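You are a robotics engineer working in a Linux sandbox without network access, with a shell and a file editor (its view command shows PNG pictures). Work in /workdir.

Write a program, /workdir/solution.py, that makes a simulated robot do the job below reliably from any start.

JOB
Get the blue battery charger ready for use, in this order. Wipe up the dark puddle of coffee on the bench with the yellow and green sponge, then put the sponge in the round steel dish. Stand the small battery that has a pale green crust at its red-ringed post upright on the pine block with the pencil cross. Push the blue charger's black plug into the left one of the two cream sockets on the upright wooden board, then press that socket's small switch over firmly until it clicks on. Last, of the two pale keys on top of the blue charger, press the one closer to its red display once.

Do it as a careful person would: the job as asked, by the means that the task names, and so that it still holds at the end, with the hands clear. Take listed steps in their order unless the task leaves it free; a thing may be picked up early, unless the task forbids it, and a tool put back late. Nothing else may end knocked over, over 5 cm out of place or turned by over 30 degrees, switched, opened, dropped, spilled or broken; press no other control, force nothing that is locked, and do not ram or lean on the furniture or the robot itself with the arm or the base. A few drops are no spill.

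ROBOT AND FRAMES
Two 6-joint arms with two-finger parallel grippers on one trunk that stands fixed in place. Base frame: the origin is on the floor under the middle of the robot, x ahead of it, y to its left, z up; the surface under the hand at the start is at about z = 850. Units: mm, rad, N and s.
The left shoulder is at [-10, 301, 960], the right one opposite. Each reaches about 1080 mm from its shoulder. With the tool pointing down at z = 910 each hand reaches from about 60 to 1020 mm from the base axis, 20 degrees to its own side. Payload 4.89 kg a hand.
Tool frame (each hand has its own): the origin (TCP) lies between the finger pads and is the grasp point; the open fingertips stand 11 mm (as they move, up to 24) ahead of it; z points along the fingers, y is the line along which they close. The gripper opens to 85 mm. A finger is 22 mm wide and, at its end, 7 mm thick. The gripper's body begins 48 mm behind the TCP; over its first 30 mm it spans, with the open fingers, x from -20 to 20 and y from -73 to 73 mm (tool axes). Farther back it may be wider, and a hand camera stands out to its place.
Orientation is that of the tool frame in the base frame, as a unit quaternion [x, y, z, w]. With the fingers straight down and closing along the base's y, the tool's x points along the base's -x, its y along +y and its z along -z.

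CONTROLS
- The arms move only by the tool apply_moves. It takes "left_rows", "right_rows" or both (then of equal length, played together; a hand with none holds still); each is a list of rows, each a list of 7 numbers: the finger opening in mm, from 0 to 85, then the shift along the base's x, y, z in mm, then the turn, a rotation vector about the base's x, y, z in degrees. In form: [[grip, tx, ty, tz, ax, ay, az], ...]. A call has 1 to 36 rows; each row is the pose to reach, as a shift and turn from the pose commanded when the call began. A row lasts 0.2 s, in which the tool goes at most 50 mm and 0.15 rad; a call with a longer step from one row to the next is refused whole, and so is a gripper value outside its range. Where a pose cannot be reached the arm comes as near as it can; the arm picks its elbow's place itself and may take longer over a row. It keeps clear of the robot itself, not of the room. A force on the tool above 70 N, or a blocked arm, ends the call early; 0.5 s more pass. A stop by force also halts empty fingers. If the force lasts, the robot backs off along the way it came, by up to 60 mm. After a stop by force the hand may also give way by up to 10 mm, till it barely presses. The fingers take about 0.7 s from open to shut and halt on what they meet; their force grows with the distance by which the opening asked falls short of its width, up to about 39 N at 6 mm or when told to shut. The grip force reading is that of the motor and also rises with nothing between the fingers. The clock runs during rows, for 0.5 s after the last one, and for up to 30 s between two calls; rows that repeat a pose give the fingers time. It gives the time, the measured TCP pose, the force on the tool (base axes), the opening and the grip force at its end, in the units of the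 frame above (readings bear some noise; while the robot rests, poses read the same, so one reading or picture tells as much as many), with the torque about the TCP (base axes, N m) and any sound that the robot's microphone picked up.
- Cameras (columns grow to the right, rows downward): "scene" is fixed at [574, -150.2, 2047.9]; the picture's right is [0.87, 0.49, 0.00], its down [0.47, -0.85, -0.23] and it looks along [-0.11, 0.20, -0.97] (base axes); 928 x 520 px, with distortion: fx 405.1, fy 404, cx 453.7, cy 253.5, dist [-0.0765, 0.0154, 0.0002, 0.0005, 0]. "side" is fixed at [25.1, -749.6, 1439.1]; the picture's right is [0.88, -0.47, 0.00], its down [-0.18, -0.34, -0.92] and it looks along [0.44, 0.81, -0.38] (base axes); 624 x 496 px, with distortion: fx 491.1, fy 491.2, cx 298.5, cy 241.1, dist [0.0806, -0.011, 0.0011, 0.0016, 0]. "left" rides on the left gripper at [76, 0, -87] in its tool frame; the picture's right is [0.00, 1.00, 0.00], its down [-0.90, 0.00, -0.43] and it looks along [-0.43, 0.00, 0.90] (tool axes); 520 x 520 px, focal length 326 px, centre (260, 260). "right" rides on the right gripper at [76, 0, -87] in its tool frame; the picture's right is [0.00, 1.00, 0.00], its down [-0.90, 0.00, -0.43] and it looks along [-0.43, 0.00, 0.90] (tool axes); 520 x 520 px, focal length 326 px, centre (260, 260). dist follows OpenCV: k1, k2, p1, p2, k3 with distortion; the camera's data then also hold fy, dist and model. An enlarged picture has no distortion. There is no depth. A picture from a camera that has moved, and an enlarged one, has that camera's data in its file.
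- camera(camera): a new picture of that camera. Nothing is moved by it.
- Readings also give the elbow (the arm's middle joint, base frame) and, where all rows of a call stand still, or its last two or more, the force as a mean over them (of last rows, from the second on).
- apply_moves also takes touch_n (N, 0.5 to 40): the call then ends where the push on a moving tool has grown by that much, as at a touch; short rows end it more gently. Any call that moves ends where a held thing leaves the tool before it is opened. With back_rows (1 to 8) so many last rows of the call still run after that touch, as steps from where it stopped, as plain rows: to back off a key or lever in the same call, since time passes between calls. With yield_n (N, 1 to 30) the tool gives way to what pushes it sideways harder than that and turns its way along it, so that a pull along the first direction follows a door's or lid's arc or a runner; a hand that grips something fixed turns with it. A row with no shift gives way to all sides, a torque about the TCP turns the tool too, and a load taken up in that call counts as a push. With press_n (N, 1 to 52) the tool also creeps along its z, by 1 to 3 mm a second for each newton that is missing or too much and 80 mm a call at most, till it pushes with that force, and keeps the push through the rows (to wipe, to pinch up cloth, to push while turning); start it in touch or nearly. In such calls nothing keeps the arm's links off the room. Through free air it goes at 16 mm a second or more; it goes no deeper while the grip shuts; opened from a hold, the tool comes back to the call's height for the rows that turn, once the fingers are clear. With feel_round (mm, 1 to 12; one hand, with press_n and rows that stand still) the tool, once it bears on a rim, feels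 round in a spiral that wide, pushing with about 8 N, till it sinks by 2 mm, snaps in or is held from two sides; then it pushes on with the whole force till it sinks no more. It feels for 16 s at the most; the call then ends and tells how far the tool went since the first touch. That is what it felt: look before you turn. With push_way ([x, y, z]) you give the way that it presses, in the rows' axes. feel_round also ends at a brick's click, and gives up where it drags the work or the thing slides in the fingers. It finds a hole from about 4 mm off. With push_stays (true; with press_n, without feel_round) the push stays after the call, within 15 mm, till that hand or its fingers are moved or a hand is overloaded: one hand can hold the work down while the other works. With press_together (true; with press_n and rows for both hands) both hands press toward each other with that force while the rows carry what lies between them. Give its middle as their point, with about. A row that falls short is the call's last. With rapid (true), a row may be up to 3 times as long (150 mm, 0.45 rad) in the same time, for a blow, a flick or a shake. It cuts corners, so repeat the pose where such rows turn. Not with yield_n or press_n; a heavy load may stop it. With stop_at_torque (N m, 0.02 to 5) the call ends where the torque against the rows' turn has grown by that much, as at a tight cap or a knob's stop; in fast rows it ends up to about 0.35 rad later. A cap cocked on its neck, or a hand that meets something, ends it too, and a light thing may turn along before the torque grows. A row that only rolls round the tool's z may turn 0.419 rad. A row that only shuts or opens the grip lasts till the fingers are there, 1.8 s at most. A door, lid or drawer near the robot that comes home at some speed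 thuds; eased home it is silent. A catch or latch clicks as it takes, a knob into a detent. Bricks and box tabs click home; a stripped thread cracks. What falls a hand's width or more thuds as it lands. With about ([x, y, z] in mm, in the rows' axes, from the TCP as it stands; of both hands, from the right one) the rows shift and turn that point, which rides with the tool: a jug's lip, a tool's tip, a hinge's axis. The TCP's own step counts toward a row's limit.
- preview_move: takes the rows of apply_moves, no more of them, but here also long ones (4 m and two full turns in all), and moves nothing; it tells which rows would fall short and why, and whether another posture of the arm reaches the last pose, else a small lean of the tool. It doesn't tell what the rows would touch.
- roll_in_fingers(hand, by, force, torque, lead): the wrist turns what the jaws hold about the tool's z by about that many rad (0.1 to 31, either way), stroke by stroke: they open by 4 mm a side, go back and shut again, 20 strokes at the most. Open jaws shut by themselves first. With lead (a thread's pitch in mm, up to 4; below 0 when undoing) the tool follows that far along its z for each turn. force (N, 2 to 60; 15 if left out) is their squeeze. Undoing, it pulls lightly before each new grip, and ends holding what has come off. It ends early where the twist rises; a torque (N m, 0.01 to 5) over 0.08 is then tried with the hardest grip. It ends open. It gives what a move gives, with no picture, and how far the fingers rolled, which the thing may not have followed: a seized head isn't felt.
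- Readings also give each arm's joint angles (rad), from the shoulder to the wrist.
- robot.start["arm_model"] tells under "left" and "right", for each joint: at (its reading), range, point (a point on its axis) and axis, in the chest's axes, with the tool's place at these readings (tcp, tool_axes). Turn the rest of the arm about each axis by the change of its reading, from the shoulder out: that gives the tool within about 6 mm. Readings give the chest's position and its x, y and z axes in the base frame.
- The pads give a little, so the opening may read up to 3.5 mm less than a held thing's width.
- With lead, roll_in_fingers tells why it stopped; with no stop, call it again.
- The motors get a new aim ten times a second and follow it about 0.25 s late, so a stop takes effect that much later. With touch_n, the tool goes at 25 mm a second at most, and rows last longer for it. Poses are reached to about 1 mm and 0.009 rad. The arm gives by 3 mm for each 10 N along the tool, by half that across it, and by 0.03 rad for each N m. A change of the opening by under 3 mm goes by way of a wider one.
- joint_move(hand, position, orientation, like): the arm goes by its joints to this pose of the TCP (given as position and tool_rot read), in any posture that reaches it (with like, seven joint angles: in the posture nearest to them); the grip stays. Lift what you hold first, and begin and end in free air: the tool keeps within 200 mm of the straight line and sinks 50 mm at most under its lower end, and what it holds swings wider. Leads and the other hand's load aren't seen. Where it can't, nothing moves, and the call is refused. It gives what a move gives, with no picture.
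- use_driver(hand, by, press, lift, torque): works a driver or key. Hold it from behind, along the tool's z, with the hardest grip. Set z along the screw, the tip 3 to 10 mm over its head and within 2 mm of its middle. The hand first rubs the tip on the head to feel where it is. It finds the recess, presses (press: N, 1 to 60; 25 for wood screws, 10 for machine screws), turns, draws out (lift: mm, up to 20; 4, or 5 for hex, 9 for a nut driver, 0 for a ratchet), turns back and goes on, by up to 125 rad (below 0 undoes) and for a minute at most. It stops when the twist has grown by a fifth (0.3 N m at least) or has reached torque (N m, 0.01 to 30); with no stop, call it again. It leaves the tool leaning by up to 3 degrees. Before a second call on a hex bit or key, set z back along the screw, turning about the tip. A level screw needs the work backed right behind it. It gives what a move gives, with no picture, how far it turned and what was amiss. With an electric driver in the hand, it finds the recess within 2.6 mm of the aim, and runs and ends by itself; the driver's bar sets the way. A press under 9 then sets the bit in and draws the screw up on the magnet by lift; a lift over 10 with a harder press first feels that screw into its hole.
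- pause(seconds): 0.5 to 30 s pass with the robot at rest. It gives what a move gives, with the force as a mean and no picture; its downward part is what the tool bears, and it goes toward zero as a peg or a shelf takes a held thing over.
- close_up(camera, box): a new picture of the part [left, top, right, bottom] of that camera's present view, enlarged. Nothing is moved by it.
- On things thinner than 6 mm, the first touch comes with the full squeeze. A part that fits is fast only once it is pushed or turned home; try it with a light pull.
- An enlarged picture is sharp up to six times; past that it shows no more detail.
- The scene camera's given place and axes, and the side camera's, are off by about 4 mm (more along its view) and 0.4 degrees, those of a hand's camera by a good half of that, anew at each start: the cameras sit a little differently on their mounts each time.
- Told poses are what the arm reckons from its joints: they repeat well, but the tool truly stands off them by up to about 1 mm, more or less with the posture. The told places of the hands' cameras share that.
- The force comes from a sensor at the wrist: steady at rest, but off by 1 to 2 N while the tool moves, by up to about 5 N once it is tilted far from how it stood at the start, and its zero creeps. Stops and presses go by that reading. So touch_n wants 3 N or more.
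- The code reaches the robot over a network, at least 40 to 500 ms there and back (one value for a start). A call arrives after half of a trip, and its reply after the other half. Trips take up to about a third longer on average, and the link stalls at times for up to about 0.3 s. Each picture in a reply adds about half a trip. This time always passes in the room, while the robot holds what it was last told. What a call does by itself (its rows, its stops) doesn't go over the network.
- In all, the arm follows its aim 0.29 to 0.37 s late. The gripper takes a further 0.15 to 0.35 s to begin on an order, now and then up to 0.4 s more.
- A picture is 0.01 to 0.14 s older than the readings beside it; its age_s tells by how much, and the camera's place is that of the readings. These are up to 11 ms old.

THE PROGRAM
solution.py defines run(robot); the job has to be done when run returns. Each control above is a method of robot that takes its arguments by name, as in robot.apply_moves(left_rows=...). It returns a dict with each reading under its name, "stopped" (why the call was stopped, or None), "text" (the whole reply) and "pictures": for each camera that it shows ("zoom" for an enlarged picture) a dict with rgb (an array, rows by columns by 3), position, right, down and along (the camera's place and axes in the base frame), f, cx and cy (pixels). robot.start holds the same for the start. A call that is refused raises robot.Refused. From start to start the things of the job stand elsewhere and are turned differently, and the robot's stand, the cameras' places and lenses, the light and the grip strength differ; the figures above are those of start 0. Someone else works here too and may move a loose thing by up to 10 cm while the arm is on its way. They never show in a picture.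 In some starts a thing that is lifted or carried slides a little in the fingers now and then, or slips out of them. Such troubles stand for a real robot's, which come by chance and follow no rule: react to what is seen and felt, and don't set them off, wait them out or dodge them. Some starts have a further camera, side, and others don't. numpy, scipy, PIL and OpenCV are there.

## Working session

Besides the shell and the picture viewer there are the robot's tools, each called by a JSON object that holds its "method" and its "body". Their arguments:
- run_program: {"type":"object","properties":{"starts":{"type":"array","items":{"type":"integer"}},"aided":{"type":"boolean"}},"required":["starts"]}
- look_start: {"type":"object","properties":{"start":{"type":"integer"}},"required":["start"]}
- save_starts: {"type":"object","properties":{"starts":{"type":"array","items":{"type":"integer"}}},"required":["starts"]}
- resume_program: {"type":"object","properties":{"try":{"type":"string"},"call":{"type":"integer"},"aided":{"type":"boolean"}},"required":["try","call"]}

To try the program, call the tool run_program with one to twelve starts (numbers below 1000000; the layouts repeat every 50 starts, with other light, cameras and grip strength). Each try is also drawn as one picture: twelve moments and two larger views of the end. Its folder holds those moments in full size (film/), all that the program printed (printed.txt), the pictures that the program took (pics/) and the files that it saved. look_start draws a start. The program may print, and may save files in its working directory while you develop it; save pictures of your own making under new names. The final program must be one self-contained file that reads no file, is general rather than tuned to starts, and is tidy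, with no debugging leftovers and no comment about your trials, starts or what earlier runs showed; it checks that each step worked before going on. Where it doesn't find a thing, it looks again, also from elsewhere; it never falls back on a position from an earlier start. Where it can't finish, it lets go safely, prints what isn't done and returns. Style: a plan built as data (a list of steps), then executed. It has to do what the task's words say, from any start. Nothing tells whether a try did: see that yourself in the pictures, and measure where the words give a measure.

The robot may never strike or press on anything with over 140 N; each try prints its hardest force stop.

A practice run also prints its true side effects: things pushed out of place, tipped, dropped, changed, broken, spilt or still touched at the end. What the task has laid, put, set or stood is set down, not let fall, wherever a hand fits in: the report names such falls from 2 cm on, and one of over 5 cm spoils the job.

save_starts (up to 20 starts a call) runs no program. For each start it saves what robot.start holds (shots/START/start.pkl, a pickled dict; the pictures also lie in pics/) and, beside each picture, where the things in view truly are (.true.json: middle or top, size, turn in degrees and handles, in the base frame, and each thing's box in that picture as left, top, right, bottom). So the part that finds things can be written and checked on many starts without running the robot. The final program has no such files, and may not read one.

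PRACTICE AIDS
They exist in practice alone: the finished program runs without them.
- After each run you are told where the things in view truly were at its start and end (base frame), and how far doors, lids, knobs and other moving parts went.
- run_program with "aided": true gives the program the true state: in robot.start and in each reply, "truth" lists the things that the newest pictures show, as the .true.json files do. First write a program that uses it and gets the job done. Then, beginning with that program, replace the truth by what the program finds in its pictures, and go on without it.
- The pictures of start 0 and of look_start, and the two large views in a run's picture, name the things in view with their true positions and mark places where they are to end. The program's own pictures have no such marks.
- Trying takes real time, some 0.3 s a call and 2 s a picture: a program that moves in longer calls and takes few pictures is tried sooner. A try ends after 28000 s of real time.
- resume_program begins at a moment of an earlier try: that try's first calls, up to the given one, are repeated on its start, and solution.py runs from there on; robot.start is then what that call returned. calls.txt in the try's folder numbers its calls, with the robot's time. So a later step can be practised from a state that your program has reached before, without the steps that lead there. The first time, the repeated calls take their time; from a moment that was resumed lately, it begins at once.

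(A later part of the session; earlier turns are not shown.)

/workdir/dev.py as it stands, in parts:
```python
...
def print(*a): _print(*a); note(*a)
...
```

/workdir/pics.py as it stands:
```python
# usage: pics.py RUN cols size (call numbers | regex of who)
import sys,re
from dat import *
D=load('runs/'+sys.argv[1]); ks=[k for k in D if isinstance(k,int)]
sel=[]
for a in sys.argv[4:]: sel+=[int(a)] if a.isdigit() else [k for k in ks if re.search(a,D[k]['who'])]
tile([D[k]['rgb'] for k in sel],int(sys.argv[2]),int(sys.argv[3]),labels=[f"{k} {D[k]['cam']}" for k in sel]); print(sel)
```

```bash
cd /workdir && cat src/d_plug.py; cat dat.py
```

```text
# ---------------------------------------------------------------- the plug's shape and pose
# Plug frame: origin in the middle of its face, z along the pins, x toward the sleeve of the lead.

PLUG_MIDDLE = vec(0, 0, -12.7)
PIN_LENGTH = 16.7
PINS = ((9.1, 0.0, 0.0), (-3.9, 6.8, 30.0), (-3.9, -6.8, -30.0))     # x, y, turn


def plug_parts(profile=((0, 17.3), (1.5, 18.1), (6, 18.25), (11, 18.2), (19.5, 16.8), (22, 15.6), (23.3, 13.5), (25.2, 7.0)),
               sleeve=((16, 6.85), (32, 5.1))):
    """The plug as convex parts: body, sleeve and three pins."""
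    body = np.vstack([np.c_[ring(radius), np.full(48, -depth)] for depth, radius in profile])
    cone = np.vstack([np.c_[np.full(24, x), ring(radius, 24)] for x, radius in sleeve]) + PLUG_MIDDLE
    blade = corners((-3.15, -0.78, 0), (3.15, 0.78, PIN_LENGTH))
    return [body, cone] + [Pose((x, y, 0), turn("z", angle))(blade) for x, y, angle in PINS]


PLUG_PARTS = plug_parts()
LEAD_START = np.vstack([np.c_[np.full(12, x), ring(radius, 12)] for x, radius in ((30, 4.0), (44, 5.0))]) + PLUG_MIDDLE


def finger_parts(tool, opening):
    """Both fingers as convex parts in the base frame."""
    reach = tip_reach(opening)
    return [tool(corners((-11.5, side * (opening / 2 - 0.3), -60), (11.5, side * (opening / 2 + 14), reach + 0.5)))
            for side in (-1, 1)]


def inside_hull(pixels, hull, margin):
    edge = np.roll(hull, -1, 0) - hull
    outward = np.stack([edge[:, 1], -edge[:, 0]], 1) / np.maximum(np.linalg.norm(edge, axis=1), 1e-6)[:, None]
    return (pixels @ outward.T - (hull * outward).sum(1)).max(1) < margin


def plug_outline(view, plug, blockers, with_pins):
    """Points of the plug's visible outline (plug frame), their outward normals in the picture, and their part."""
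    scale = view.scale(plug.p)
    hulls, orders = [], []
    for solid in [plug(part) for part in PLUG_PARTS + [LEAD_START]] + blockers:
        pixels = view.project(solid)
        orders.append(cv2.convexHull(pixels.astype(np.float32), returnPoints=False)[:, 0])
        hulls.append(pixels[orders[-1]])
    points, normals, labels = [], [], []
    for index in range(len(PLUG_PARTS) if with_pins else 2):
        hull, solid = hulls[index], PLUG_PARTS[index][orders[index]]
        edge = np.roll(hull, -1, 0) - hull
        length = np.maximum(np.linalg.norm(edge, axis=1), 1e-6)
        begin = np.r_[0, np.cumsum(length)]
        along = np.arange(0.3 * scale, begin[-1], scale * (1.4 if index == 0 else 1.0))
        k = np.searchsorted(begin, along, side="right") - 1
        share = ((along - begin[k]) / length[k])[:, None]
        pixels = hull[k] + share * edge[k]
        keep = sample(view.clear, pixels, cv2.INTER_NEAREST) > 0
        for other, cover in enumerate(hulls):
            if other != index:
                keep &= ~inside_hull(pixels, cover, 0.5 * scale)
        points.append((solid[k] + share * (np.roll(solid, -1, 0)[k] - solid[k]))[keep])
        normals.append((np.stack([edge[k, 1], -edge[k, 0]], 1) / length[k, None])[keep])
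        labels.append(np.full(keep.sum(), index))
    return np.vstack(points), np.vstack(normals), np.concatenate(labels)


class PlugFit:
    """Fits the plug's outline to several views.

    Each view has offsets of its own (mm): two by which it is off, within its slack, and one by which its edges spread."""

    def __init__(self, views, blockers=(), slack=None):
        self.views, self.blockers = views, list(blockers)
        self.tones = [log_tones(view) for view in views]
        self.slack = slack or [1.5] * len(views)

    def measure(self, index, plug, offset, reach, with_pins):
        view = self.views[index]
        seen = plug.shifted(offset[:2] @ view.axes[:2])
        points, normals, labels = plug_outline(view, seen, self.blockers, with_pins)
        scale = view.scale(plug.p)
        if len(points) == 0:
            return np.zeros((0, 3)), np.zeros((0, 3)), np.zeros(0), np.zeros(0), labels
        gaps, clarity = edge_offsets(self.tones[index], view.project(seen(points)), normals, max(reach * scale, 3.0),
                                     (labels < 2).astype(float))
        rays = seen(points) - view.at
        depth = rays @ view.axes[2]
        across = normals @ view.axes[:2]
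        across = across - view.axes[2] * ((across * rays).sum(1) / depth)[:, None]
        gaps = gaps * depth / view.f[0] - offset[2] * (labels < 2)
        return points @ plug.R.T, across, gaps, np.clip((clarity - 0.03) / 0.12, 0, 1), labels

    def refine(self, plug, reaches, offsets=None):
        count = len(self.views)
        offsets = np.zeros((count, 3)) if offsets is None else offsets.copy()
        for reach in reaches:
            rows, gaps, weights = [], [], []
            for index, view in enumerate(self.views):
                arms, across, gap, weight, labels = self.measure(index, plug, offsets[index], reach, reach < 1.3)
                row = np.zeros((len(gap), 6 + 3 * count))
                row[:, :6] = np.c_[across, np.cross(arms, across)]
                row[:, 6 + 3 * index:9 + 3 * index] = np.c_[across @ view.axes[:2].T, labels < 2]
                rows.append(row), gaps.append(gap), weights.append(weight * np.where(labels < 2, 1, 0.6))
            rows, gaps, weights = np.vstack(rows), np.concatenate(gaps), np.concatenate(weights)
            noise = max(0.2 * reach, 0.12)
            stiffness = np.r_[[1 / 8.0 ** 2] * 3, [1 / 0.15 ** 2] * 3, np.ravel([(slack, slack, 0.2) for slack in self.slack]) ** -2.0]
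            pull = np.r_[np.zeros(6), -offsets.ravel()] * stiffness
            step = np.zeros(rows.shape[1])
            for width in (3.0, 1.5, 1.0, 1.0):
                w = 0.25 * weights / (1 + ((gaps - rows @ step) / (width * noise)) ** 2) / noise ** 2
                step = np.linalg.solve((rows.T * w) @ rows + np.diag(stiffness), (rows.T * w) @ gaps + pull)
            plug, offsets = plug.nudged(step), offsets + step[6:].reshape(count, 3)
        return plug, offsets

    def match(self, plug, offsets):
        """The share of the outline that lies on edges: of the body, the sleeve and the pins."""
        hits, labels = [], []
        for index in range(len(self.views)):
            _, _, gaps, weights, label = self.measure(index, plug, offsets[index], 1.2, True)
            hits.append(weights * np.exp(-0.5 * (gaps / 0.3) ** 2)), labels.append(np.minimum(label, 2))
        hits, labels = np.concatenate(hits), np.concatenate(labels)
        return np.array([(hits[labels == part].sum() + prior) / ((labels == part).sum() + 10)
                         for part, prior in enumerate((0, 3, 4))])

    def best(self, guesses, keep=4):
        """The best fitting pose from any of the guesses, and how well it matches (0 to 1)."""
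        def rated(found):
            return [(float(self.match(*f) @ [0.65, 0.2, 0.15]), k, f) for k, f in enumerate(found)]
        rough = sorted(rated([self.refine(guess, (4.0, 3.0, 2.0, 1.5)) for guess in guesses]), reverse=True)
        fine = rated([self.refine(f[0], (1.5, 1.5, 1.2, 1.0, 0.8, 0.8), f[1]) for _, _, f in rough[:keep]])
        score, _, (plug, self.offsets) = max(fine)
        return plug, score


def black_depth(view, point):
    """For each pixel, how deep (mm) it lies within something black."""
    scale = view.scale(point)
    rgb = cv2.GaussianBlur(view.rgb.astype(np.float32), (0, 0), 0.3 * scale)
    mask = cv2.morphologyEx(blackness(rgb, wood_colour(rgb)).astype(np.uint8), cv2.MORPH_CLOSE, disc(0.8 * scale))
    mask = fill_glints(mask > 0, 250 * scale ** 2) & (view.clear > 0)
    return cv2.distanceTransform(np.pad(mask, 1).astype(np.uint8), cv2.DIST_L2, 5)[1:-1, 1:-1] / scale


def plug_guesses(views, near):
    """Poses to begin the fit from: the body's middle and the sleeve's way as seen, in any roll."""
    depths = [black_depth(view, near) for view in views]
    span = np.arange(-30, 31, 1.5)
    grid = near + np.stack(np.meshgrid(span, span, span), -1).reshape(-1, 3)
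    middle = grid[sum(sample(depth, view.project(grid)) for view, depth in zip(views, depths)).argmax()]
    ways = np.array([turn("z", a) @ turn("y", e)[:, 0] for a in range(0, 360, 4) for e in range(-60, 46, 7)])
    reach = ways[:, None] * np.arange(21, 38, 2)[:, None]
    votes = 0
    for view, depth in zip(views, depths):
        sticks_out = np.linalg.norm(np.cross(reach, unit(middle - view.at)), axis=-1) > 21.5
        votes = votes + (sticks_out * (np.minimum(sample(depth, view.project(middle + reach)), 4.0) - 1.0)).sum(1)
    way = ways[votes.argmax()]
    side = unit(np.cross(-UP, way))
    upright = np.stack([way, side, np.cross(way, side)], 1)
    return [Pose(middle, upright @ turn("x", roll)) @ Pose(-PLUG_MIDDLE) for roll in range(-180, 180, 20)]
import pickle,glob,cv2,numpy as np
from PIL import Image
def load(d):
    D=pickle.load(open(d+'/data.pkl','rb'))
    for k,p in D.items():
        if isinstance(p,dict) and 'jpg' in p: p['rgb']=cv2.imdecode(p.pop('jpg'),1)
    return D
def tile(ims,cols,size=None,out='v/a.png',labels=None):
    ims=[np.ascontiguousarray(m if m.ndim==3 else np.dstack([m]*3)).astype(np.uint8) for m in ims]
    if size: ims=[cv2.resize(m,(int(m.shape[1]*size/m.shape[0]),size),interpolation=cv2.INTER_AREA) for m in ims]
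    h=max(m.shape[0] for m in ims);w=max(m.shape[1] for m in ims)
    W=np.zeros((h*((len(ims)+cols-1)//cols),w*cols,3),np.uint8)
    for i,m in enumerate(ims):
        m=m.copy()
        if labels: cv2.putText(m,str(labels[i]),(3,14),0,.5,(0,255,255),1)
        W[(i//cols)*h:(i//cols)*h+m.shape[0],(i%cols)*w:(i%cols)*w+m.shape[1]]=m
    Image.fromarray(W).save(out)
S=[0,2,3,5,8,9,10,12,15,18]
```

```bash
cd /workdir && python3 pics.py 013_start1 4 250 37 49 51 53 54 57 61 62; ls runs/013_start1 runs/013_start1/film; cut -c1-220 runs/013_start10/log.txt | grep -v '^[0-9]* pic' | sed -n '14,36p'
```

```text
[37, 49, 51, 53, 54, 57, 61, 62]
runs/013_start1:
calls.txt
data.pkl
film
film.png
log.txt
pics
printed.txt
solution.py
states.pkl

runs/013_start1/film:
00_0s.png
01_16s.png
02_33s.png
03_44s.png
04_62s.png
05_73s.png
06_97s.png
07_109s.png
08_127s.png
09_143s.png
10_178s.png
11_199s.png
   # fit 0.81 [0.85 0.76 0.71] [535.33 -41.15 869.84] z [-0.45  0.18 -0.87] x [-0.3  -0.95 -0.04] vs first guess 150.99 [ -3.78   0.89 -20.33] off [0.35 0.34 0.35]
22 t51.4 r [560.8, 0.9, 955.4] F[0.8, 0.7, 0.1] T[-0.07, 0.09, 0.0] o85.2/0.0  move < travel < grasp_plug < take_plug < g < plug_in  
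24 t54.1 r [560.8, 0.9, 955.4] F[-0.1, 0.7, 0.1] T[-0.07, -0.02, 0.06] o54.2/0.1  set_grip < grasp_plug < take_plug < g < plug_in  
25 t56.3 r [552.2, -17.8, 923.3] F[0.3, 0.4, -0.3] T[-0.06, 0.05, 0.05] o53.9/0.0  move < grasp_plug < take_plug < g < plug_in  
26 t59.8 r [542.7, -35.1, 891.4] F[0.5, 0.9, 0.0] T[-0.09, 0.05, 0.04] o53.9/0.1 {'touch_n': 6.0} feel < grasp_plug < take_plug < g < plug_in  
27 t61.9 r [542.6, -35.0, 891.5] F[0.3, 0.7, 0.3] T[-0.08, 0.07, 0.04] o36.3/31.5  set_grip < close_on < grasp_plug < take_plug < g < plug_in  
28 t65.5 r [542.6, -35.3, 1026.0] F[0.5, 0.7, -1.2] T[-0.05, 0.05, 0.05] o36.3/31.6  move < rise < take_plug < g < plug_in  
29 t72.3 r [529.3, -292.0, 995.5] F[1.4, 3.2, 1.0] T[0.74, 0.36, 0.33] o36.0/31.9  move < travel < exp_insert < plug_in  
30 t74.7 r [563.5, -295.0, 993.6] F[-0.8, -0.3, -0.3] T[0.56, 0.38, 0.36] o36.3/32.1  move < exp_insert < plug_in  
31 t79.6 l [491.0, -125.4, 1039.8] F[-1.8, -0.7, -2.5] T[-0.27, -0.26, 0.28] o85.2/0.0  move < travel_to_any < view_along < measure_held_plug < exp_insert < p  
33 t81.4 l [491.8, -125.3, 1040.4] F[-1.9, -0.5, -2.7] T[-0.3, -0.28, 0.29] o85.2/0.0  move < travel_to_any < view_along < measure_held_plug < exp_insert < p  
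35 t84.5 l [591.7, -178.5, 1052.4] F[-0.3, -1.3, -1.1] T[-0.04, -0.02, 0.07] o85.2/0.1  move < travel_to_any < view_along < measure_held_plug < exp_insert < p  
   # fit 0.74 [0.84 0.51 0.6 ] [ 583.76 -302.15  981.31] z [ 0.7  -0.39 -0.6 ] x [-0.59  0.16 -0.79] vs first guess 45.62 [-0.67 -1.19 -2.75] off [0.69 0.67 0.43 0.07]
38 t89.8 r [559.1, -299.4, 988.1] F[-0.5, -1.7, 2.1] T[0.41, 0.53, 0.89] o36.0/31.8  move < exp_insert < plug_in STOP stopped in row 15 (right hand): the arm was blocked (forearm on something outside); the commanded pose
   # Trying to push the plug into the left socket: the right hand was stopped on its way: stopped in row 15 (right hand): the arm was blocked (forearm on something outside); the commanded pose is now the measured one.
39 t91.5 r [558.8, -299.0, 988.6] F[-0.6, -1.4, 1.6] T[0.41, 0.46, 0.87] o36.0/31.9 {'seconds': 1.0} recover  {'hardest press of base, trunk or arm so far': '38 N', 'stops so far': 1}
40 t93.1 l [591.6, -178.5, 1052.6] F[-0.1, -0.8, -1.2] T[-0.09, 0.0, 0.06] o85.2/0.0  set_grip < recover  {'hardest press of base, trunk or arm so far': '38 N', 'stops so far': 1}
   # Trying to push the plug into the left socket: the right hand has no clear way.
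   # STATE let_go call 40 t 93.1
41 t94.9 r [558.8, -299.0, 988.6] F[-0.3, -1.3, 1.8] T[0.4, 0.49, 0.84] o36.0/31.6 {'seconds': 1.0} recover < let_go  {'hardest press of base, trunk or arm so far': '38 N', 'stops so far': 1}
42 t96.5 l [591.6, -178.5, 1052.6] F[0.0, -0.8, -1.3] T[-0.11, 0.02, 0.04] o85.2/0.0  set_grip < recover < let_go  {'hardest press of base, trunk or arm so far': '38 N', 'stops so far': 1}
43 t101.8 l [359.8, 439.1, 1259.8] F[0.3, -0.6, -0.6] T[0.09, 0.03, 0.0] o85.2/0.1  move < travel < park < put_back < let_go  {'hardest press of base, trunk or arm so far': '38 N', 'stops so far': 1}
44 t107.2 r [549.3, -51.0, 934.5] F[-0.5, -0.1, -0.6] T[-0.04, -0.1, -0.04] o36.0/31.6  move < travel < put_back < let_go  {'hardest press of base, trunk or arm so far': '38 N', 'stops so far': 1}
```

View /workdir/v/a.png

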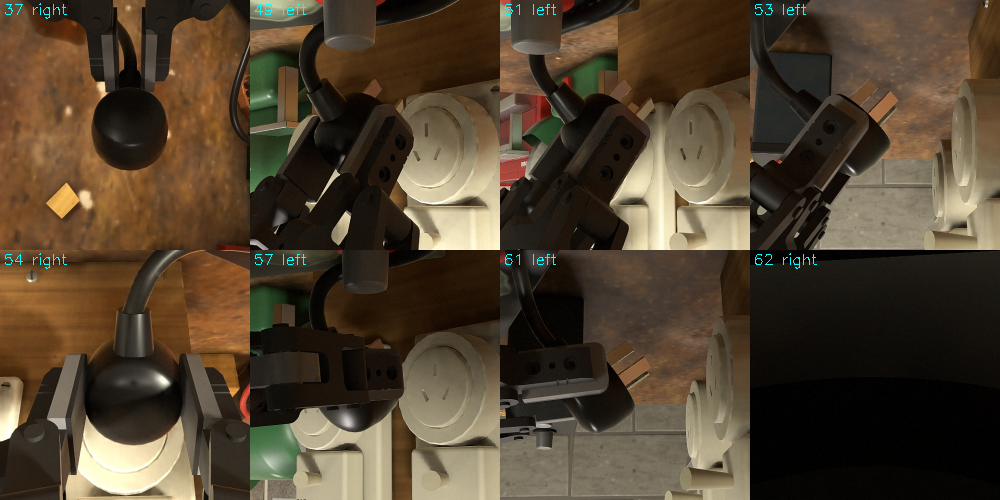

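```bash
cd /workdir && python3 pics.py 013_start10 4 250 23 32 34 36 37; python3 - <<'E'
from PIL import Image
import glob
fs=sorted(glob.glob('/workdir/runs/013_start10/film/*'));print(fs)
a=Image.open('/workdir/v/a.png')
ims=[Image.open(f) for f in fs[7:9]]
print([i.size for i in ims])
W=Image.new('RGB',(1000,500+375));W.paste(a,(0,0))
for i,m in enumerate(ims): W.paste(m.resize((500,int(500*m.size[1]/m.size[0]))),(500*i,500))
W.save('/workdir/v/a.png')
E
```

```text
[23, 32, 34, 36, 37]
['/workdir/runs/013_start10/film/00_0s.png', '/workdir/runs/013_start10/film/01_14s.png', '/workdir/runs/013_start10/film/02_20s.png', '/workdir/runs/013_start10/film/03_34s.png', '/workdir/runs/013_start10/film/04_51s.png', '/workdir/runs/013_start10/film/05_60s.png', '/workdir/runs/013_start10/film/06_72s.png', '/workdir/runs/013_start10/film/07_80s.png', '/workdir/runs/013_start10/film/08_92s.png', '/workdir/runs/013_start10/film/09_107s.png', '/workdir/runs/013_start10/film/10_113s.png', '/workdir/runs/013_start10/film/11_123s.png']
[(640, 400), (640, 400)]
```

View /workdir/v/a.png

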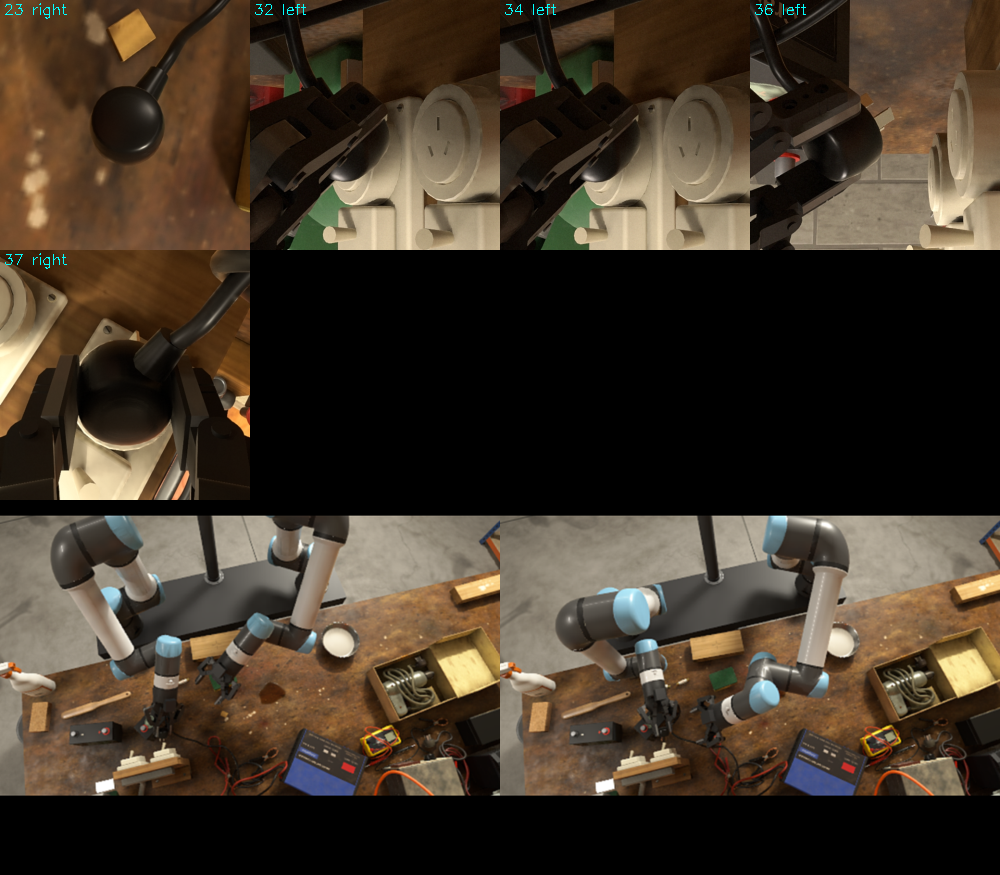

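```bash
cd /workdir && for s in 0 1 2 4 5 9 10 12 15 18; do echo "== $s"; awk '/STATE insert_plug/{f=1} f' runs/009_start$s/log.txt | grep -E 'fit|STATE insert|Trying|travel < insert' | cut -c1-200 | head -8; done; for s in 5 12 15; do echo "== 013 $s";  grep -E 'fit|Trying|travel < exp|AIM|FELT|SHIFT|HOME' runs/013_start$s/log.txt | cut -c1-200 ; done
```

```text
== 0
   # STATE insert_plug call 109 t 264.1
110 t270.7 r [523.6, -295.0, 997.3] F[0.1, 0.6, -0.6] o35.2/38.8  move < travel < insert_plug < g < plug_in  
   # fit 0.61 [0.67 0.28 0.77] [ 550.27 -301.01  986.39] z [1.   0.01 0.01] x [ 0.01 -0.   -1.  ] vs first guess 1.08 [ 0.74 -0.03 -0.05] off [1.43 1.39 0.12]
== 1
   # STATE insert_plug call 91 t 252.3
92 t258.7 r [523.9, -299.6, 997.5] F[-1.1, -0.4, 0.1] o35.1/32.4  move < travel < insert_plug < g < plug_in  
   # fit 0.77 [0.77 0.84 0.67] [ 553.46 -299.01  986.73] z [ 1.   -0.01 -0.01] x [-0.01 -0.   -1.  ] vs first guess 0.98 [2.65 0.24 0.03] off [1.7  2.63 0.23]
   # Trying to push the plug into the left socket: the pins did not find the slots.
   # STATE insert_plug call 103 t 293.1
105 t299.9 r [521.2, -300.7, 996.8] F[-0.2, -0.6, -0.1] o35.1/33.2  move < travel < insert_plug < g < plug_in  
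   # fit 0.77 [0.76 0.81 0.76] [ 547.73 -299.78  984.58] z [ 0.96  0.01 -0.29] x [-0.29  0.02 -0.96] vs first guess 17.19 [-3.21  0.02 -1.97] off [1.02 0.72 0.13]
112 t318.4 r [521.1, -300.4, 990.9] F[-1.6, -0.3, -0.1] o35.1/32.7  move < travel < insert_plug < g < plug_in  
== 2
   # STATE insert_plug call 78 t 199.1
79 t206.2 r [525.0, -249.3, 997.4] F[-1.5, 0.3, -0.3] o35.3/41.2  move < travel < insert_plug < g < plug_in  
   # fit 0.77 [0.76 0.85 0.73] [ 554.39 -249.71  984.92] z [ 1.   -0.03 -0.01] x [-0.01 -0.   -1.  ] vs first guess 1.84 [ 2.68 -0.21 -1.4 ] off [3.84 3.58 0.08]
   # Trying to switch the socket on: the charger's display stays dark.
== 4
   # STATE insert_plug call 94 t 210.2
95 t217.8 r [575.2, -250.2, 997.0] F[1.2, 3.2, 0.0] o33.7/21.3  move < travel < insert_plug < g < plug_in  
   # fit 0.75 [0.72 0.88 0.73] [ 609.49 -250.37  981.6 ] z [ 1.   -0.03  0.01] x [ 0.01 -0.03 -1.  ] vs first guess 2.08 [ 7.98  0.1  -4.32] off [1.75 2.77 0.17]
== 5
   # STATE insert_plug call 94 t 221.7
95 t226.1 r [524.5, -200.3, 998.4] F[0.6, -0.3, 1.2] o35.6/31.5  move < travel < insert_plug < g < plug_in  
   # fit 0.78 [0.78 0.86 0.67] [ 553.22 -200.61  986.9 ] z [ 1.   -0.02 -0.01] x [-0.01  0.04 -1.  ] vs first guess 2.21 [ 1.8  -0.77 -0.79] off [2.14 2.27 0.01]
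   # Trying to push the plug into the left socket: the pins did not find the slots.
   # STATE insert_plug call 106 t 251.1
108 t256.7 r [522.3, -200.3, 999.0] F[1.3, -1.5, 1.0] o34.1/27.2  move < travel < insert_plug < g < plug_in  
   # fit 0.79 [0.79 0.86 0.7 ] [ 554.1  -200.44  983.86] z [ 1.    0.03 -0.04] x [-0.04  0.01 -1.  ] vs first guess 3.1 [ 2.98  0.11 -3.91] off [1.15 1.79 0.08]
== 9
   # STATE insert_plug call 79 t 193.7
80 t200.4 r [524.8, -300.1, 997.4] F[-1.0, -1.1, -1.6] o34.8/42.2  move < travel < insert_plug < g < plug_in  
   # fit 0.77 [0.75 0.86 0.72] [ 555.26 -300.76  986.45] z [ 1.   -0.02  0.  ] x [ 0.    0.01 -1.  ] vs first guess 1.11 [ 3.14 -0.82 -0.07] off [1.85 2.24 0.06]
== 10
   # STATE insert_plug call 79 t 202.8
80 t209.6 r [522.8, -294.2, 994.3] F[1.2, -2.0, 0.4] o35.3/32.0  move < travel < insert_plug < g < plug_in  
   # fit 0.68 [0.71 0.75 0.51] [ 553.03 -299.39  984.1 ] z [ 1.   -0.   -0.01] x [-0.01  0.02 -1.  ] vs first guess 1.05 [ 3.   -0.13 -1.32] off [2.53 3.46 0.1 ]
   # Trying to push the plug into the left socket: the pins did not find the slots.
   # STATE insert_plug call 91 t 244.1
92 t245.4 r [519.9, -294.0, 994.8] F[2.1, -2.7, 0.5] o34.7/32.1  move < travel < insert_plug < g < plug_in  
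   # fit 0.65 [0.6  0.74 0.76] [ 549.51 -299.69  984.79] z [ 0.99 -0.07 -0.13] x [-0.13 -0.01 -0.99] vs first guess 8.46 [-0.7  -0.38 -0.12] off [2.67 2.79 0.17]
98 t254.2 r [519.4, -296.2, 991.4] F[1.4, -3.5, 0.1] o34.7/31.6  move < travel < insert_plug < g < plug_in  
== 12
   # STATE insert_plug call 96 t 231.8
97 t237.2 r [573.2, -299.3, 997.7] F[-1.1, 0.8, -1.4] o34.5/24.2  move < travel < insert_plug < g < plug_in  
   # fit 0.78 [0.78 0.84 0.68] [ 603.97 -299.94  984.87] z [ 1.   -0.02 -0.01] x [-0.01  0.01 -1.  ] vs first guess 1.42 [ 3.91 -0.05 -1.75] off [5.05 4.38 0.16]
   # Trying to push the plug into the left socket: the plug did not stay in the socket.
   # fit 0.12 [0.1  0.18 0.12] [ 569.97 -512.24  904.33] z [ 0.12 -0.93 -0.35] x [-0.71  0.17 -0.69] vs first guess 115.34 [  6.86 -18.72  -1.66] off [0.86 0.17 1.23]
   # fit 0.09 [0.05 0.2  0.12] [ 561.85 -499.49  910.67] z [-0.49 -0.08  0.87] x [-0.86  0.17 -0.47] vs first guess 16.31 [-0.15 -8.38  5.16] off [1.73 1.48 1.2 ]
   # fit 0.73 [0.72 0.84 0.6 ] [ 483.83 -214.71  867.3 ] z [ 0.62 -0.77  0.15] x [0.65 0.61 0.45] vs first guess 84.03 [ 11.92 -10.01 -14.21] off [1.02 1.1  2.95]
   # fit 0.63 [0.69 0.47 0.62] [ 596.33  -64.66 1013.23] z [ 0.87 -0.19 -0.46] x [ 0.03  0.94 -0.33] vs first guess 2.03 [0.95 0.88 1.2 ] off [1.73 1.   0.09]
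== 15
   # STATE insert_plug call 94 t 255.3
95 t260.1 r [522.0, -199.6, 998.0] F[0.9, 0.0, 1.7] o34.8/32.2  move < travel < insert_plug < g < plug_in  
   # fit 0.76 [0.74 0.82 0.76] [ 550.52 -199.58  986.41] z [ 1.   -0.01 -0.01] x [-0.01  0.02 -1.  ] vs first guess 1.45 [ 1.14 -0.15 -0.87] off [0.56 1.04 0.07]
   # Trying to push the plug into the left socket: the pins did not find the slots.
   # STATE insert_plug call 106 t 293.3
108 t299.7 r [520.3, -200.0, 998.6] F[1.8, 0.0, 1.8] o34.8/32.6  move < travel < insert_plug < g < plug_in  
   # fit 0.77 [0.75 0.82 0.79] [ 548.91 -199.58  987.31] z [ 1.    0.   -0.01] x [-0.01 -0.   -1.  ] vs first guess 1.03 [-0.11  0.11 -0.2 ] off [0.65 1.14 0.08]
   # Trying to push the plug into the left socket: the pins did not find the slots.
== 18
   # STATE insert_plug call 109 t 258.0
110 t262.3 r [523.1, -198.6, 996.7] F[-0.3, 2.3, 0.5] o35.6/22.7  move < travel < insert_plug < g < plug_in  
   # fit 0.77 [0.76 0.85 0.72] [ 551.79 -197.74  986.45] z [ 1.   -0.04 -0.  ] x [-0.    0.04 -1.  ] vs first guess 3.37 [1.92 1.05 0.51] off [2.96 3.29 0.06]
== 013 5
   # fit 0.76 [0.74 0.78 0.78] [555.72  80.35 868.78] z [-0.53  0.67 -0.52] x [-0.81 -0.58  0.08] vs first guess 121.61 [ -2.94  10.64 -21.4 ] off [0.97 0.46 1.01]
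   # fit 0.66 [0.72 0.62 0.44] [ 546.39   35.28 1011.35] z [ 0.69  0.09 -0.72] x [-0.49  0.79 -0.36] vs first guess 1.88 [ 0.94  0.48 -1.27] off [1.18 1.08 0.09]
45 t104.7 r [529.8, -199.2, 998.3] F[0.8, 0.4, 1.7] T[0.32, 0.19, 0.06] o36.9/31.6  move < travel < exp_insert < plug_in  
   # fit 0.79 [0.78 0.87 0.69] [ 584.65 -200.72  985.98] z [1.   0.03 0.  ] x [ 0.    0.02 -1.  ] vs first guess 2.02 [ 1.22  0.55 -1.33] off [1.17 1.12 1.18 0.07]
   # AIM [ 2.3   0.57 -1.13] [ 632.82 -199.65  986.27]
   # fit 0.77 [0.78 0.87 0.62] [ 587.35 -199.73  985.21] z [ 1.   -0.02  0.01] x [ 0.01  0.   -1.  ] vs first guess 1.06 [ 0.5  -0.29 -0.18] off [1.08 1.23 1.64 0.08]
   # AIM2 [ 0.21 -0.03  0.21]
   # FELT [11.5   0.18 -0.43]
   # SHIFT [-1.91 -0.    0.04] [11.42  0.19 -0.39]
   # SHIFT after [-3.47  0.11 -0.29]
150 t236.0 r [542.8, -199.9, 1001.7] F[0.4, -2.3, 1.2] T[0.15, 0.17, 0.14] o54.9/0.1  move < travel < exp_insert < plug_in  
   # HOME -12.4:5 -11.6:10 -11.5:14 -11.2:18 -8.4:18 -6.8:20SNAP
   # SHIFT home [-2.25  0.21 -0.62]
== 013 12
   # fit 0.75 [0.77 0.79 0.57] [563.42  -7.91 870.14] z [-0.35  0.42 -0.84] x [-0.94 -0.15  0.32] vs first guess 150.99 [ -9.27   2.16 -20.37] off [0.6  0.43 0.48]
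   # fit 0.7 [0.75 0.53 0.72] [ 594.61  -65.37 1012.89] z [ 0.44 -0.1  -0.89] x [-0.48  0.82 -0.32] vs first guess 0.97 [-0.68 -0.3   1.05] off [0.73 0.99 0.09]
46 t105.9 r [579.8, -299.5, 997.6] F[-0.9, 1.1, -0.5] T[0.02, -0.15, -0.01] o36.0/24.0  move < travel < exp_insert < plug_in  
   # fit 0.81 [0.82 0.86 0.69] [ 635.13 -300.53  986.05] z [ 1.   -0.    0.03] x [ 0.03  0.   -1.  ] vs first guess 1.84 [-0.02 -0.51 -0.64] off [2.13 1.84 2.13 0.24]
   # AIM [-2.87 -0.2  -0.16] [ 677.71 -300.25  986.8 ]
   # fit 0.66 [0.69 0.77 0.42] [ 636.02 -301.78  985.06] z [ 0.99 -0.13 -0.07] x [-0.07  0.   -1.  ] vs first guess 8.47 [ 4.04 -1.41 -2.06] off [3.04 2.97 2.59 0.28]
   # AIM2 [2.66 0.16 0.19]
   # FELT [-0.91  0.99  0.97]
   # SHIFT None [-0.9   0.99  1.19]
== 013 15
   # fit 0.75 [0.73 0.82 0.72] [536.85  27.01 867.52] z [-0.04  0.9  -0.43] x [-0.94  0.12  0.33] vs first guess 117.3 [  0.03  11.69 -20.56] off [1.23 0.17 1.05]
   # fit 0.68 [0.76 0.58 0.47] [ 544.37   34.7  1010.61] z [ 0.68  0.1  -0.72] x [-0.49  0.8  -0.35] vs first guess 1.13 [ 0.53 -1.44 -1.32] off [1.19 1.71 0.08]
45 t119.3 r [528.1, -199.4, 998.3] F[1.0, -0.1, 1.2] T[0.18, 0.25, 0.12] o36.5/33.0  move < travel < exp_insert < plug_in  
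   # fit 0.77 [0.78 0.79 0.71] [ 583.59 -199.48  985.34] z [1.   0.03 0.  ] x [ 0.    0.02 -1.  ] vs first guess 1.86 [ 0.86  0.31 -1.25] off [0.73 0.53 0.65 0.08]
   # AIM [ 1.23  0.28 -1.07] [ 630.31 -199.02  985.89]
   # fit 0.79 [0.81 0.81 0.66] [ 583.56 -199.7   985.92] z [ 1.   -0.03 -0.06] x [-0.06 -0.   -1.  ] vs first guess 4.08 [-1.25 -0.44 -0.2 ] off [0.65 0.27 1.3  0.05]
   # AIM2 [-0.71 -0.32  0.21]
   # FELT [11.41 -0.38 -0.45]
   # SHIFT [ 1.61 -0.04  0.1 ] [11.43 -0.38 -0.41]
   # SHIFT after [ 0.52  0.03 -0.1 ]
121 t247.4 r [538.7, -198.6, 1000.9] F[0.0, -0.3, 1.7] T[0.1, 0.27, 0.07] o54.0/0.1  move < travel < exp_insert < plug_in  
   # HOME -8.1:4 -7.9:10 -7.7:16 -7.2:18 -4.9:18 -3.4:18SNAP
   # SHIFT home [ 1.11  0.15 -0.48]
```

```bash
cd /workdir && for s in 5 12 15; do echo "== 013 $s";  grep -E 'PROBE' runs/013_start$s/log.txt | cut -c1-260 ; grep -A2 feel_round runs/013_start$s/log.txt | cut -c1-700; done
```

```text
== 013 5
   # PROBE 0 0 -0.7(+0.0,-0.3)-0 -0.6(-0.0,+0.1)2 -0.6(+0.0,+0.1)6 -0.6(-0.1,+0.2)11
   # PROBE 0 -0.8 -0.9(+0.5,-0.6)0 -0.2(-0.0,-0.7)3 -0.3(+0.0,-0.8)7 -0.2(+0.2,-0.7)9
   # PROBE 0 0.8 -0.7(-0.1,+1.0)0 -0.4(+0.1,+0.6)3 -0.4(+0.0,+0.6)7 -0.3(+0.1,+0.6)11
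   # PROBE -0.8 0 -0.8(-0.9,+0.2)-1 -0.4(-1.0,+0.1)2 -0.4(-0.9,+0.0)6 -0.4(-0.9,+0.2)9
   # PROBE 0.8 0 -1.3(+0.8,+0.1)0 -0.3(+0.6,-0.1)4 0.1(+0.3,-0.2)4 0.2(+0.8,+0.2)1 3.6(+0.6,-0.2)2 4.6(+0.6,-0.1)6[-3,-1]
   # PROBE 1.5 0 -1.4(+1.0,+0.5)-0 -0.5(+1.0,+0.4)1 -0.3(+1.8,+0.1)6 -0.2(+1.8,-0.0)9
   # PROBE 0.1 0 -1.1(+0.1,-0.3)0 -0.7(+0.2,-0.3)2 2.0(+0.2,+0.0)1 2.7(+0.2,+0.0)2[3,0] 3.7(+0.2,+0.1)4 4.3(+0.3,-0.1)6 4.3(+0.2,-0.1)6 4.6(+0.2,+0.1)6
   # PROBE 0.8 0.7 -0.6(+1.6,+1.4)1 -0.5(+0.5,+0.5)3 -0.5(+0.6,+0.4)6 -0.5(+0.6,+0.3)10
   # PROBE 0.8 -0.7 -1.2(+0.5,-1.1)1 0.3(+0.6,-0.5)1 1.2(+0.7,-0.5)0 2.6(+0.7,-0.8)1 3.1(+0.6,-0.6)2 4.3(+0.4,-0.4)5[-4,1] 4.7(+0.4,-0.2)6[-4,2]
   # PROBE 0.8 0 -1.2(+0.8,-0.1)-0 -0.3(+0.8,+0.3)-0 -0.2(+0.9,-0.1)3 -0.2(+0.8,-0.2)6 -0.1(+0.9,-0.2)12
143 t228.2 r [606.0, -198.5, 999.6] F[-1.1, -2.4, 1.3] T[0.16, 0.27, 0.12] o36.9/31.3 {'press_n': 16.0, 'push_way': [1, 0, 0], 'feel_round': 2.0} exp_insert < plug_in STOP stopped in row 3 (right hand): it sank and bears again, or is held from two sides; the commanded pose is now t {'the right tool went since the first touch': [12.0, 1.1, 0.2], 'stopped in row 3 (right hand)': 'it sank and bears again, or is held from two sides; the commanded pose is now the measured one'}
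   TEXT t: 228.2 | the right tool went since the first touch: [12.0, 1.1, 0.2] | stopped in row 3 (right hand): it sank and bears again, or is held from two sides; the commanded pose is now the measured one
   # FELT [11.5   0.18 -0.43]
== 013 12
   # PROBE 0 0 -1.8(-0.2,+0.0)-0 -0.6(-0.6,-0.5)0 0.8(+0.4,-0.4)0[-3,0] 1.7(-0.1,+0.1)0 3.2(-0.4,-0.2)2 4.4(-0.2,+0.0)4 4.8(-0.1,+0.0)6[-4,-0]
   # PROBE 0.7 0 -0.3(+0.7,-0.1)-0 -0.2(+0.8,-0.2)3 -0.2(+0.8,-0.1)7 -0.2(+0.7,-0.2)10
   # PROBE -0.7 0 -1.4(-0.4,-0.1)-0 0.3(-0.7,-0.1)-0 1.3(-0.9,+0.1)0 1.9(-0.9,-0.1)0 3.5(-0.4,-0.0)1 4.1(-0.4,-0.2)3 4.5(-0.4,-0.0)5 5.2(-0.4,-0.1)7[3,-0]
   # PROBE 0 0.7 -0.4(-0.5,+0.9)0 -0.3(+0.4,+1.0)3 -0.2(+0.2,+0.9)6 -0.2(+0.4,+0.8)10
   # PROBE 0 -0.7 -1.8(+0.5,-1.2)0 -0.2(-0.1,-0.7)2 -0.1(+0.1,-0.9)5 -0.0(+0.3,-0.6)8 -0.0(+0.0,-0.7)13
   # PROBE 0 0 -1.7(-0.0,+0.4)-0 -0.8(-0.8,-0.4)1 -0.7(+0.2,+0.3)6 -0.6(+0.2,+0.3)10
114 t202.8 r [637.5, -300.4, 1000.2] F[-10.8, 0.5, -0.9] T[0.02, 0.09, -0.1] o35.1/23.3 {'press_n': 16.0, 'push_way': [1, 0, 0], 'feel_round': 2.0} exp_insert < plug_in  {'the right tool went since the first touch': [-0.1, 0.9, 0.8]}
   TEXT t: 202.8 | the right tool went since the first touch: [-0.1, 0.9, 0.8]
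   # FELT [-0.91  0.99  0.97]
== 013 15
   # PROBE 0 0 -0.7(+0.1,+0.0)0 0.3(+0.4,-0.6)1 1.4(+0.6,+0.0)1 3.2(-0.1,-0.4)1 3.9(+0.2,-0.4)3[3,-1] 4.7(+0.1,-0.2)5[3,-1]
   # PROBE 0.7 0 -1.0(+0.9,+0.4)0 -0.0(+0.9,-0.8)0 0.0(+0.9,-0.3)3 -0.0(+1.0,-0.1)7 0.1(+0.9,+0.2)10
   # PROBE -0.7 0 -1.3(-0.8,+0.3)-0 -0.1(-0.6,+0.4)-0 0.2(-0.2,+0.0)3 0.3(-0.3,-0.1)6 0.3(-0.3,-0.1)9
   # PROBE 0 0.7 -0.5(+0.2,+1.1)-0 0.1(+0.3,+0.4)1 0.9(+0.1,+0.3)1 2.6(+0.2,+1.1)1 3.4(+0.1,+0.9)2 4.4(+0.3,+1.1)5 4.7(+0.3,+1.0)5[3,-0]
   # PROBE 0 -0.7 -0.9(-0.6,-0.8)0 0.1(-0.2,-1.1)2 -0.1(+0.5,-0.6)4 0.2(+0.5,-0.4)7 0.2(+0.4,-0.4)13
   # PROBE 0 0 -1.0(-0.1,-0.1)-0 -0.2(+0.0,-0.1)1 -0.2(+0.0,-0.0)6 -0.2(+0.1,-0.0)9 -0.2(+0.1,+0.1)12
114 t237.0 r [602.7, -199.9, 996.4] F[-0.6, -0.8, 1.7] T[0.19, 0.31, 0.17] o36.5/33.0 {'press_n': 16.0, 'push_way': [1, 0, 0], 'feel_round': 2.0} exp_insert < plug_in STOP stopped in row 3 (right hand): it sank and bears again, or is held from two sides; the commanded pose is now t {'the right tool went since the first touch': [11.7, 0.0, -0.2], 'stopped in row 3 (right hand)': 'it sank and bears again, or is held from two sides; the commanded pose is now the measured one'}
   TEXT t: 237.0 | the right tool went since the first touch: [11.7, 0.0, -0.2] | stopped in row 3 (right hand): it sank and bears again, or is held from two sides; the commanded pose is now the measured one
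   # FELT [11.41 -0.38 -0.45]
```

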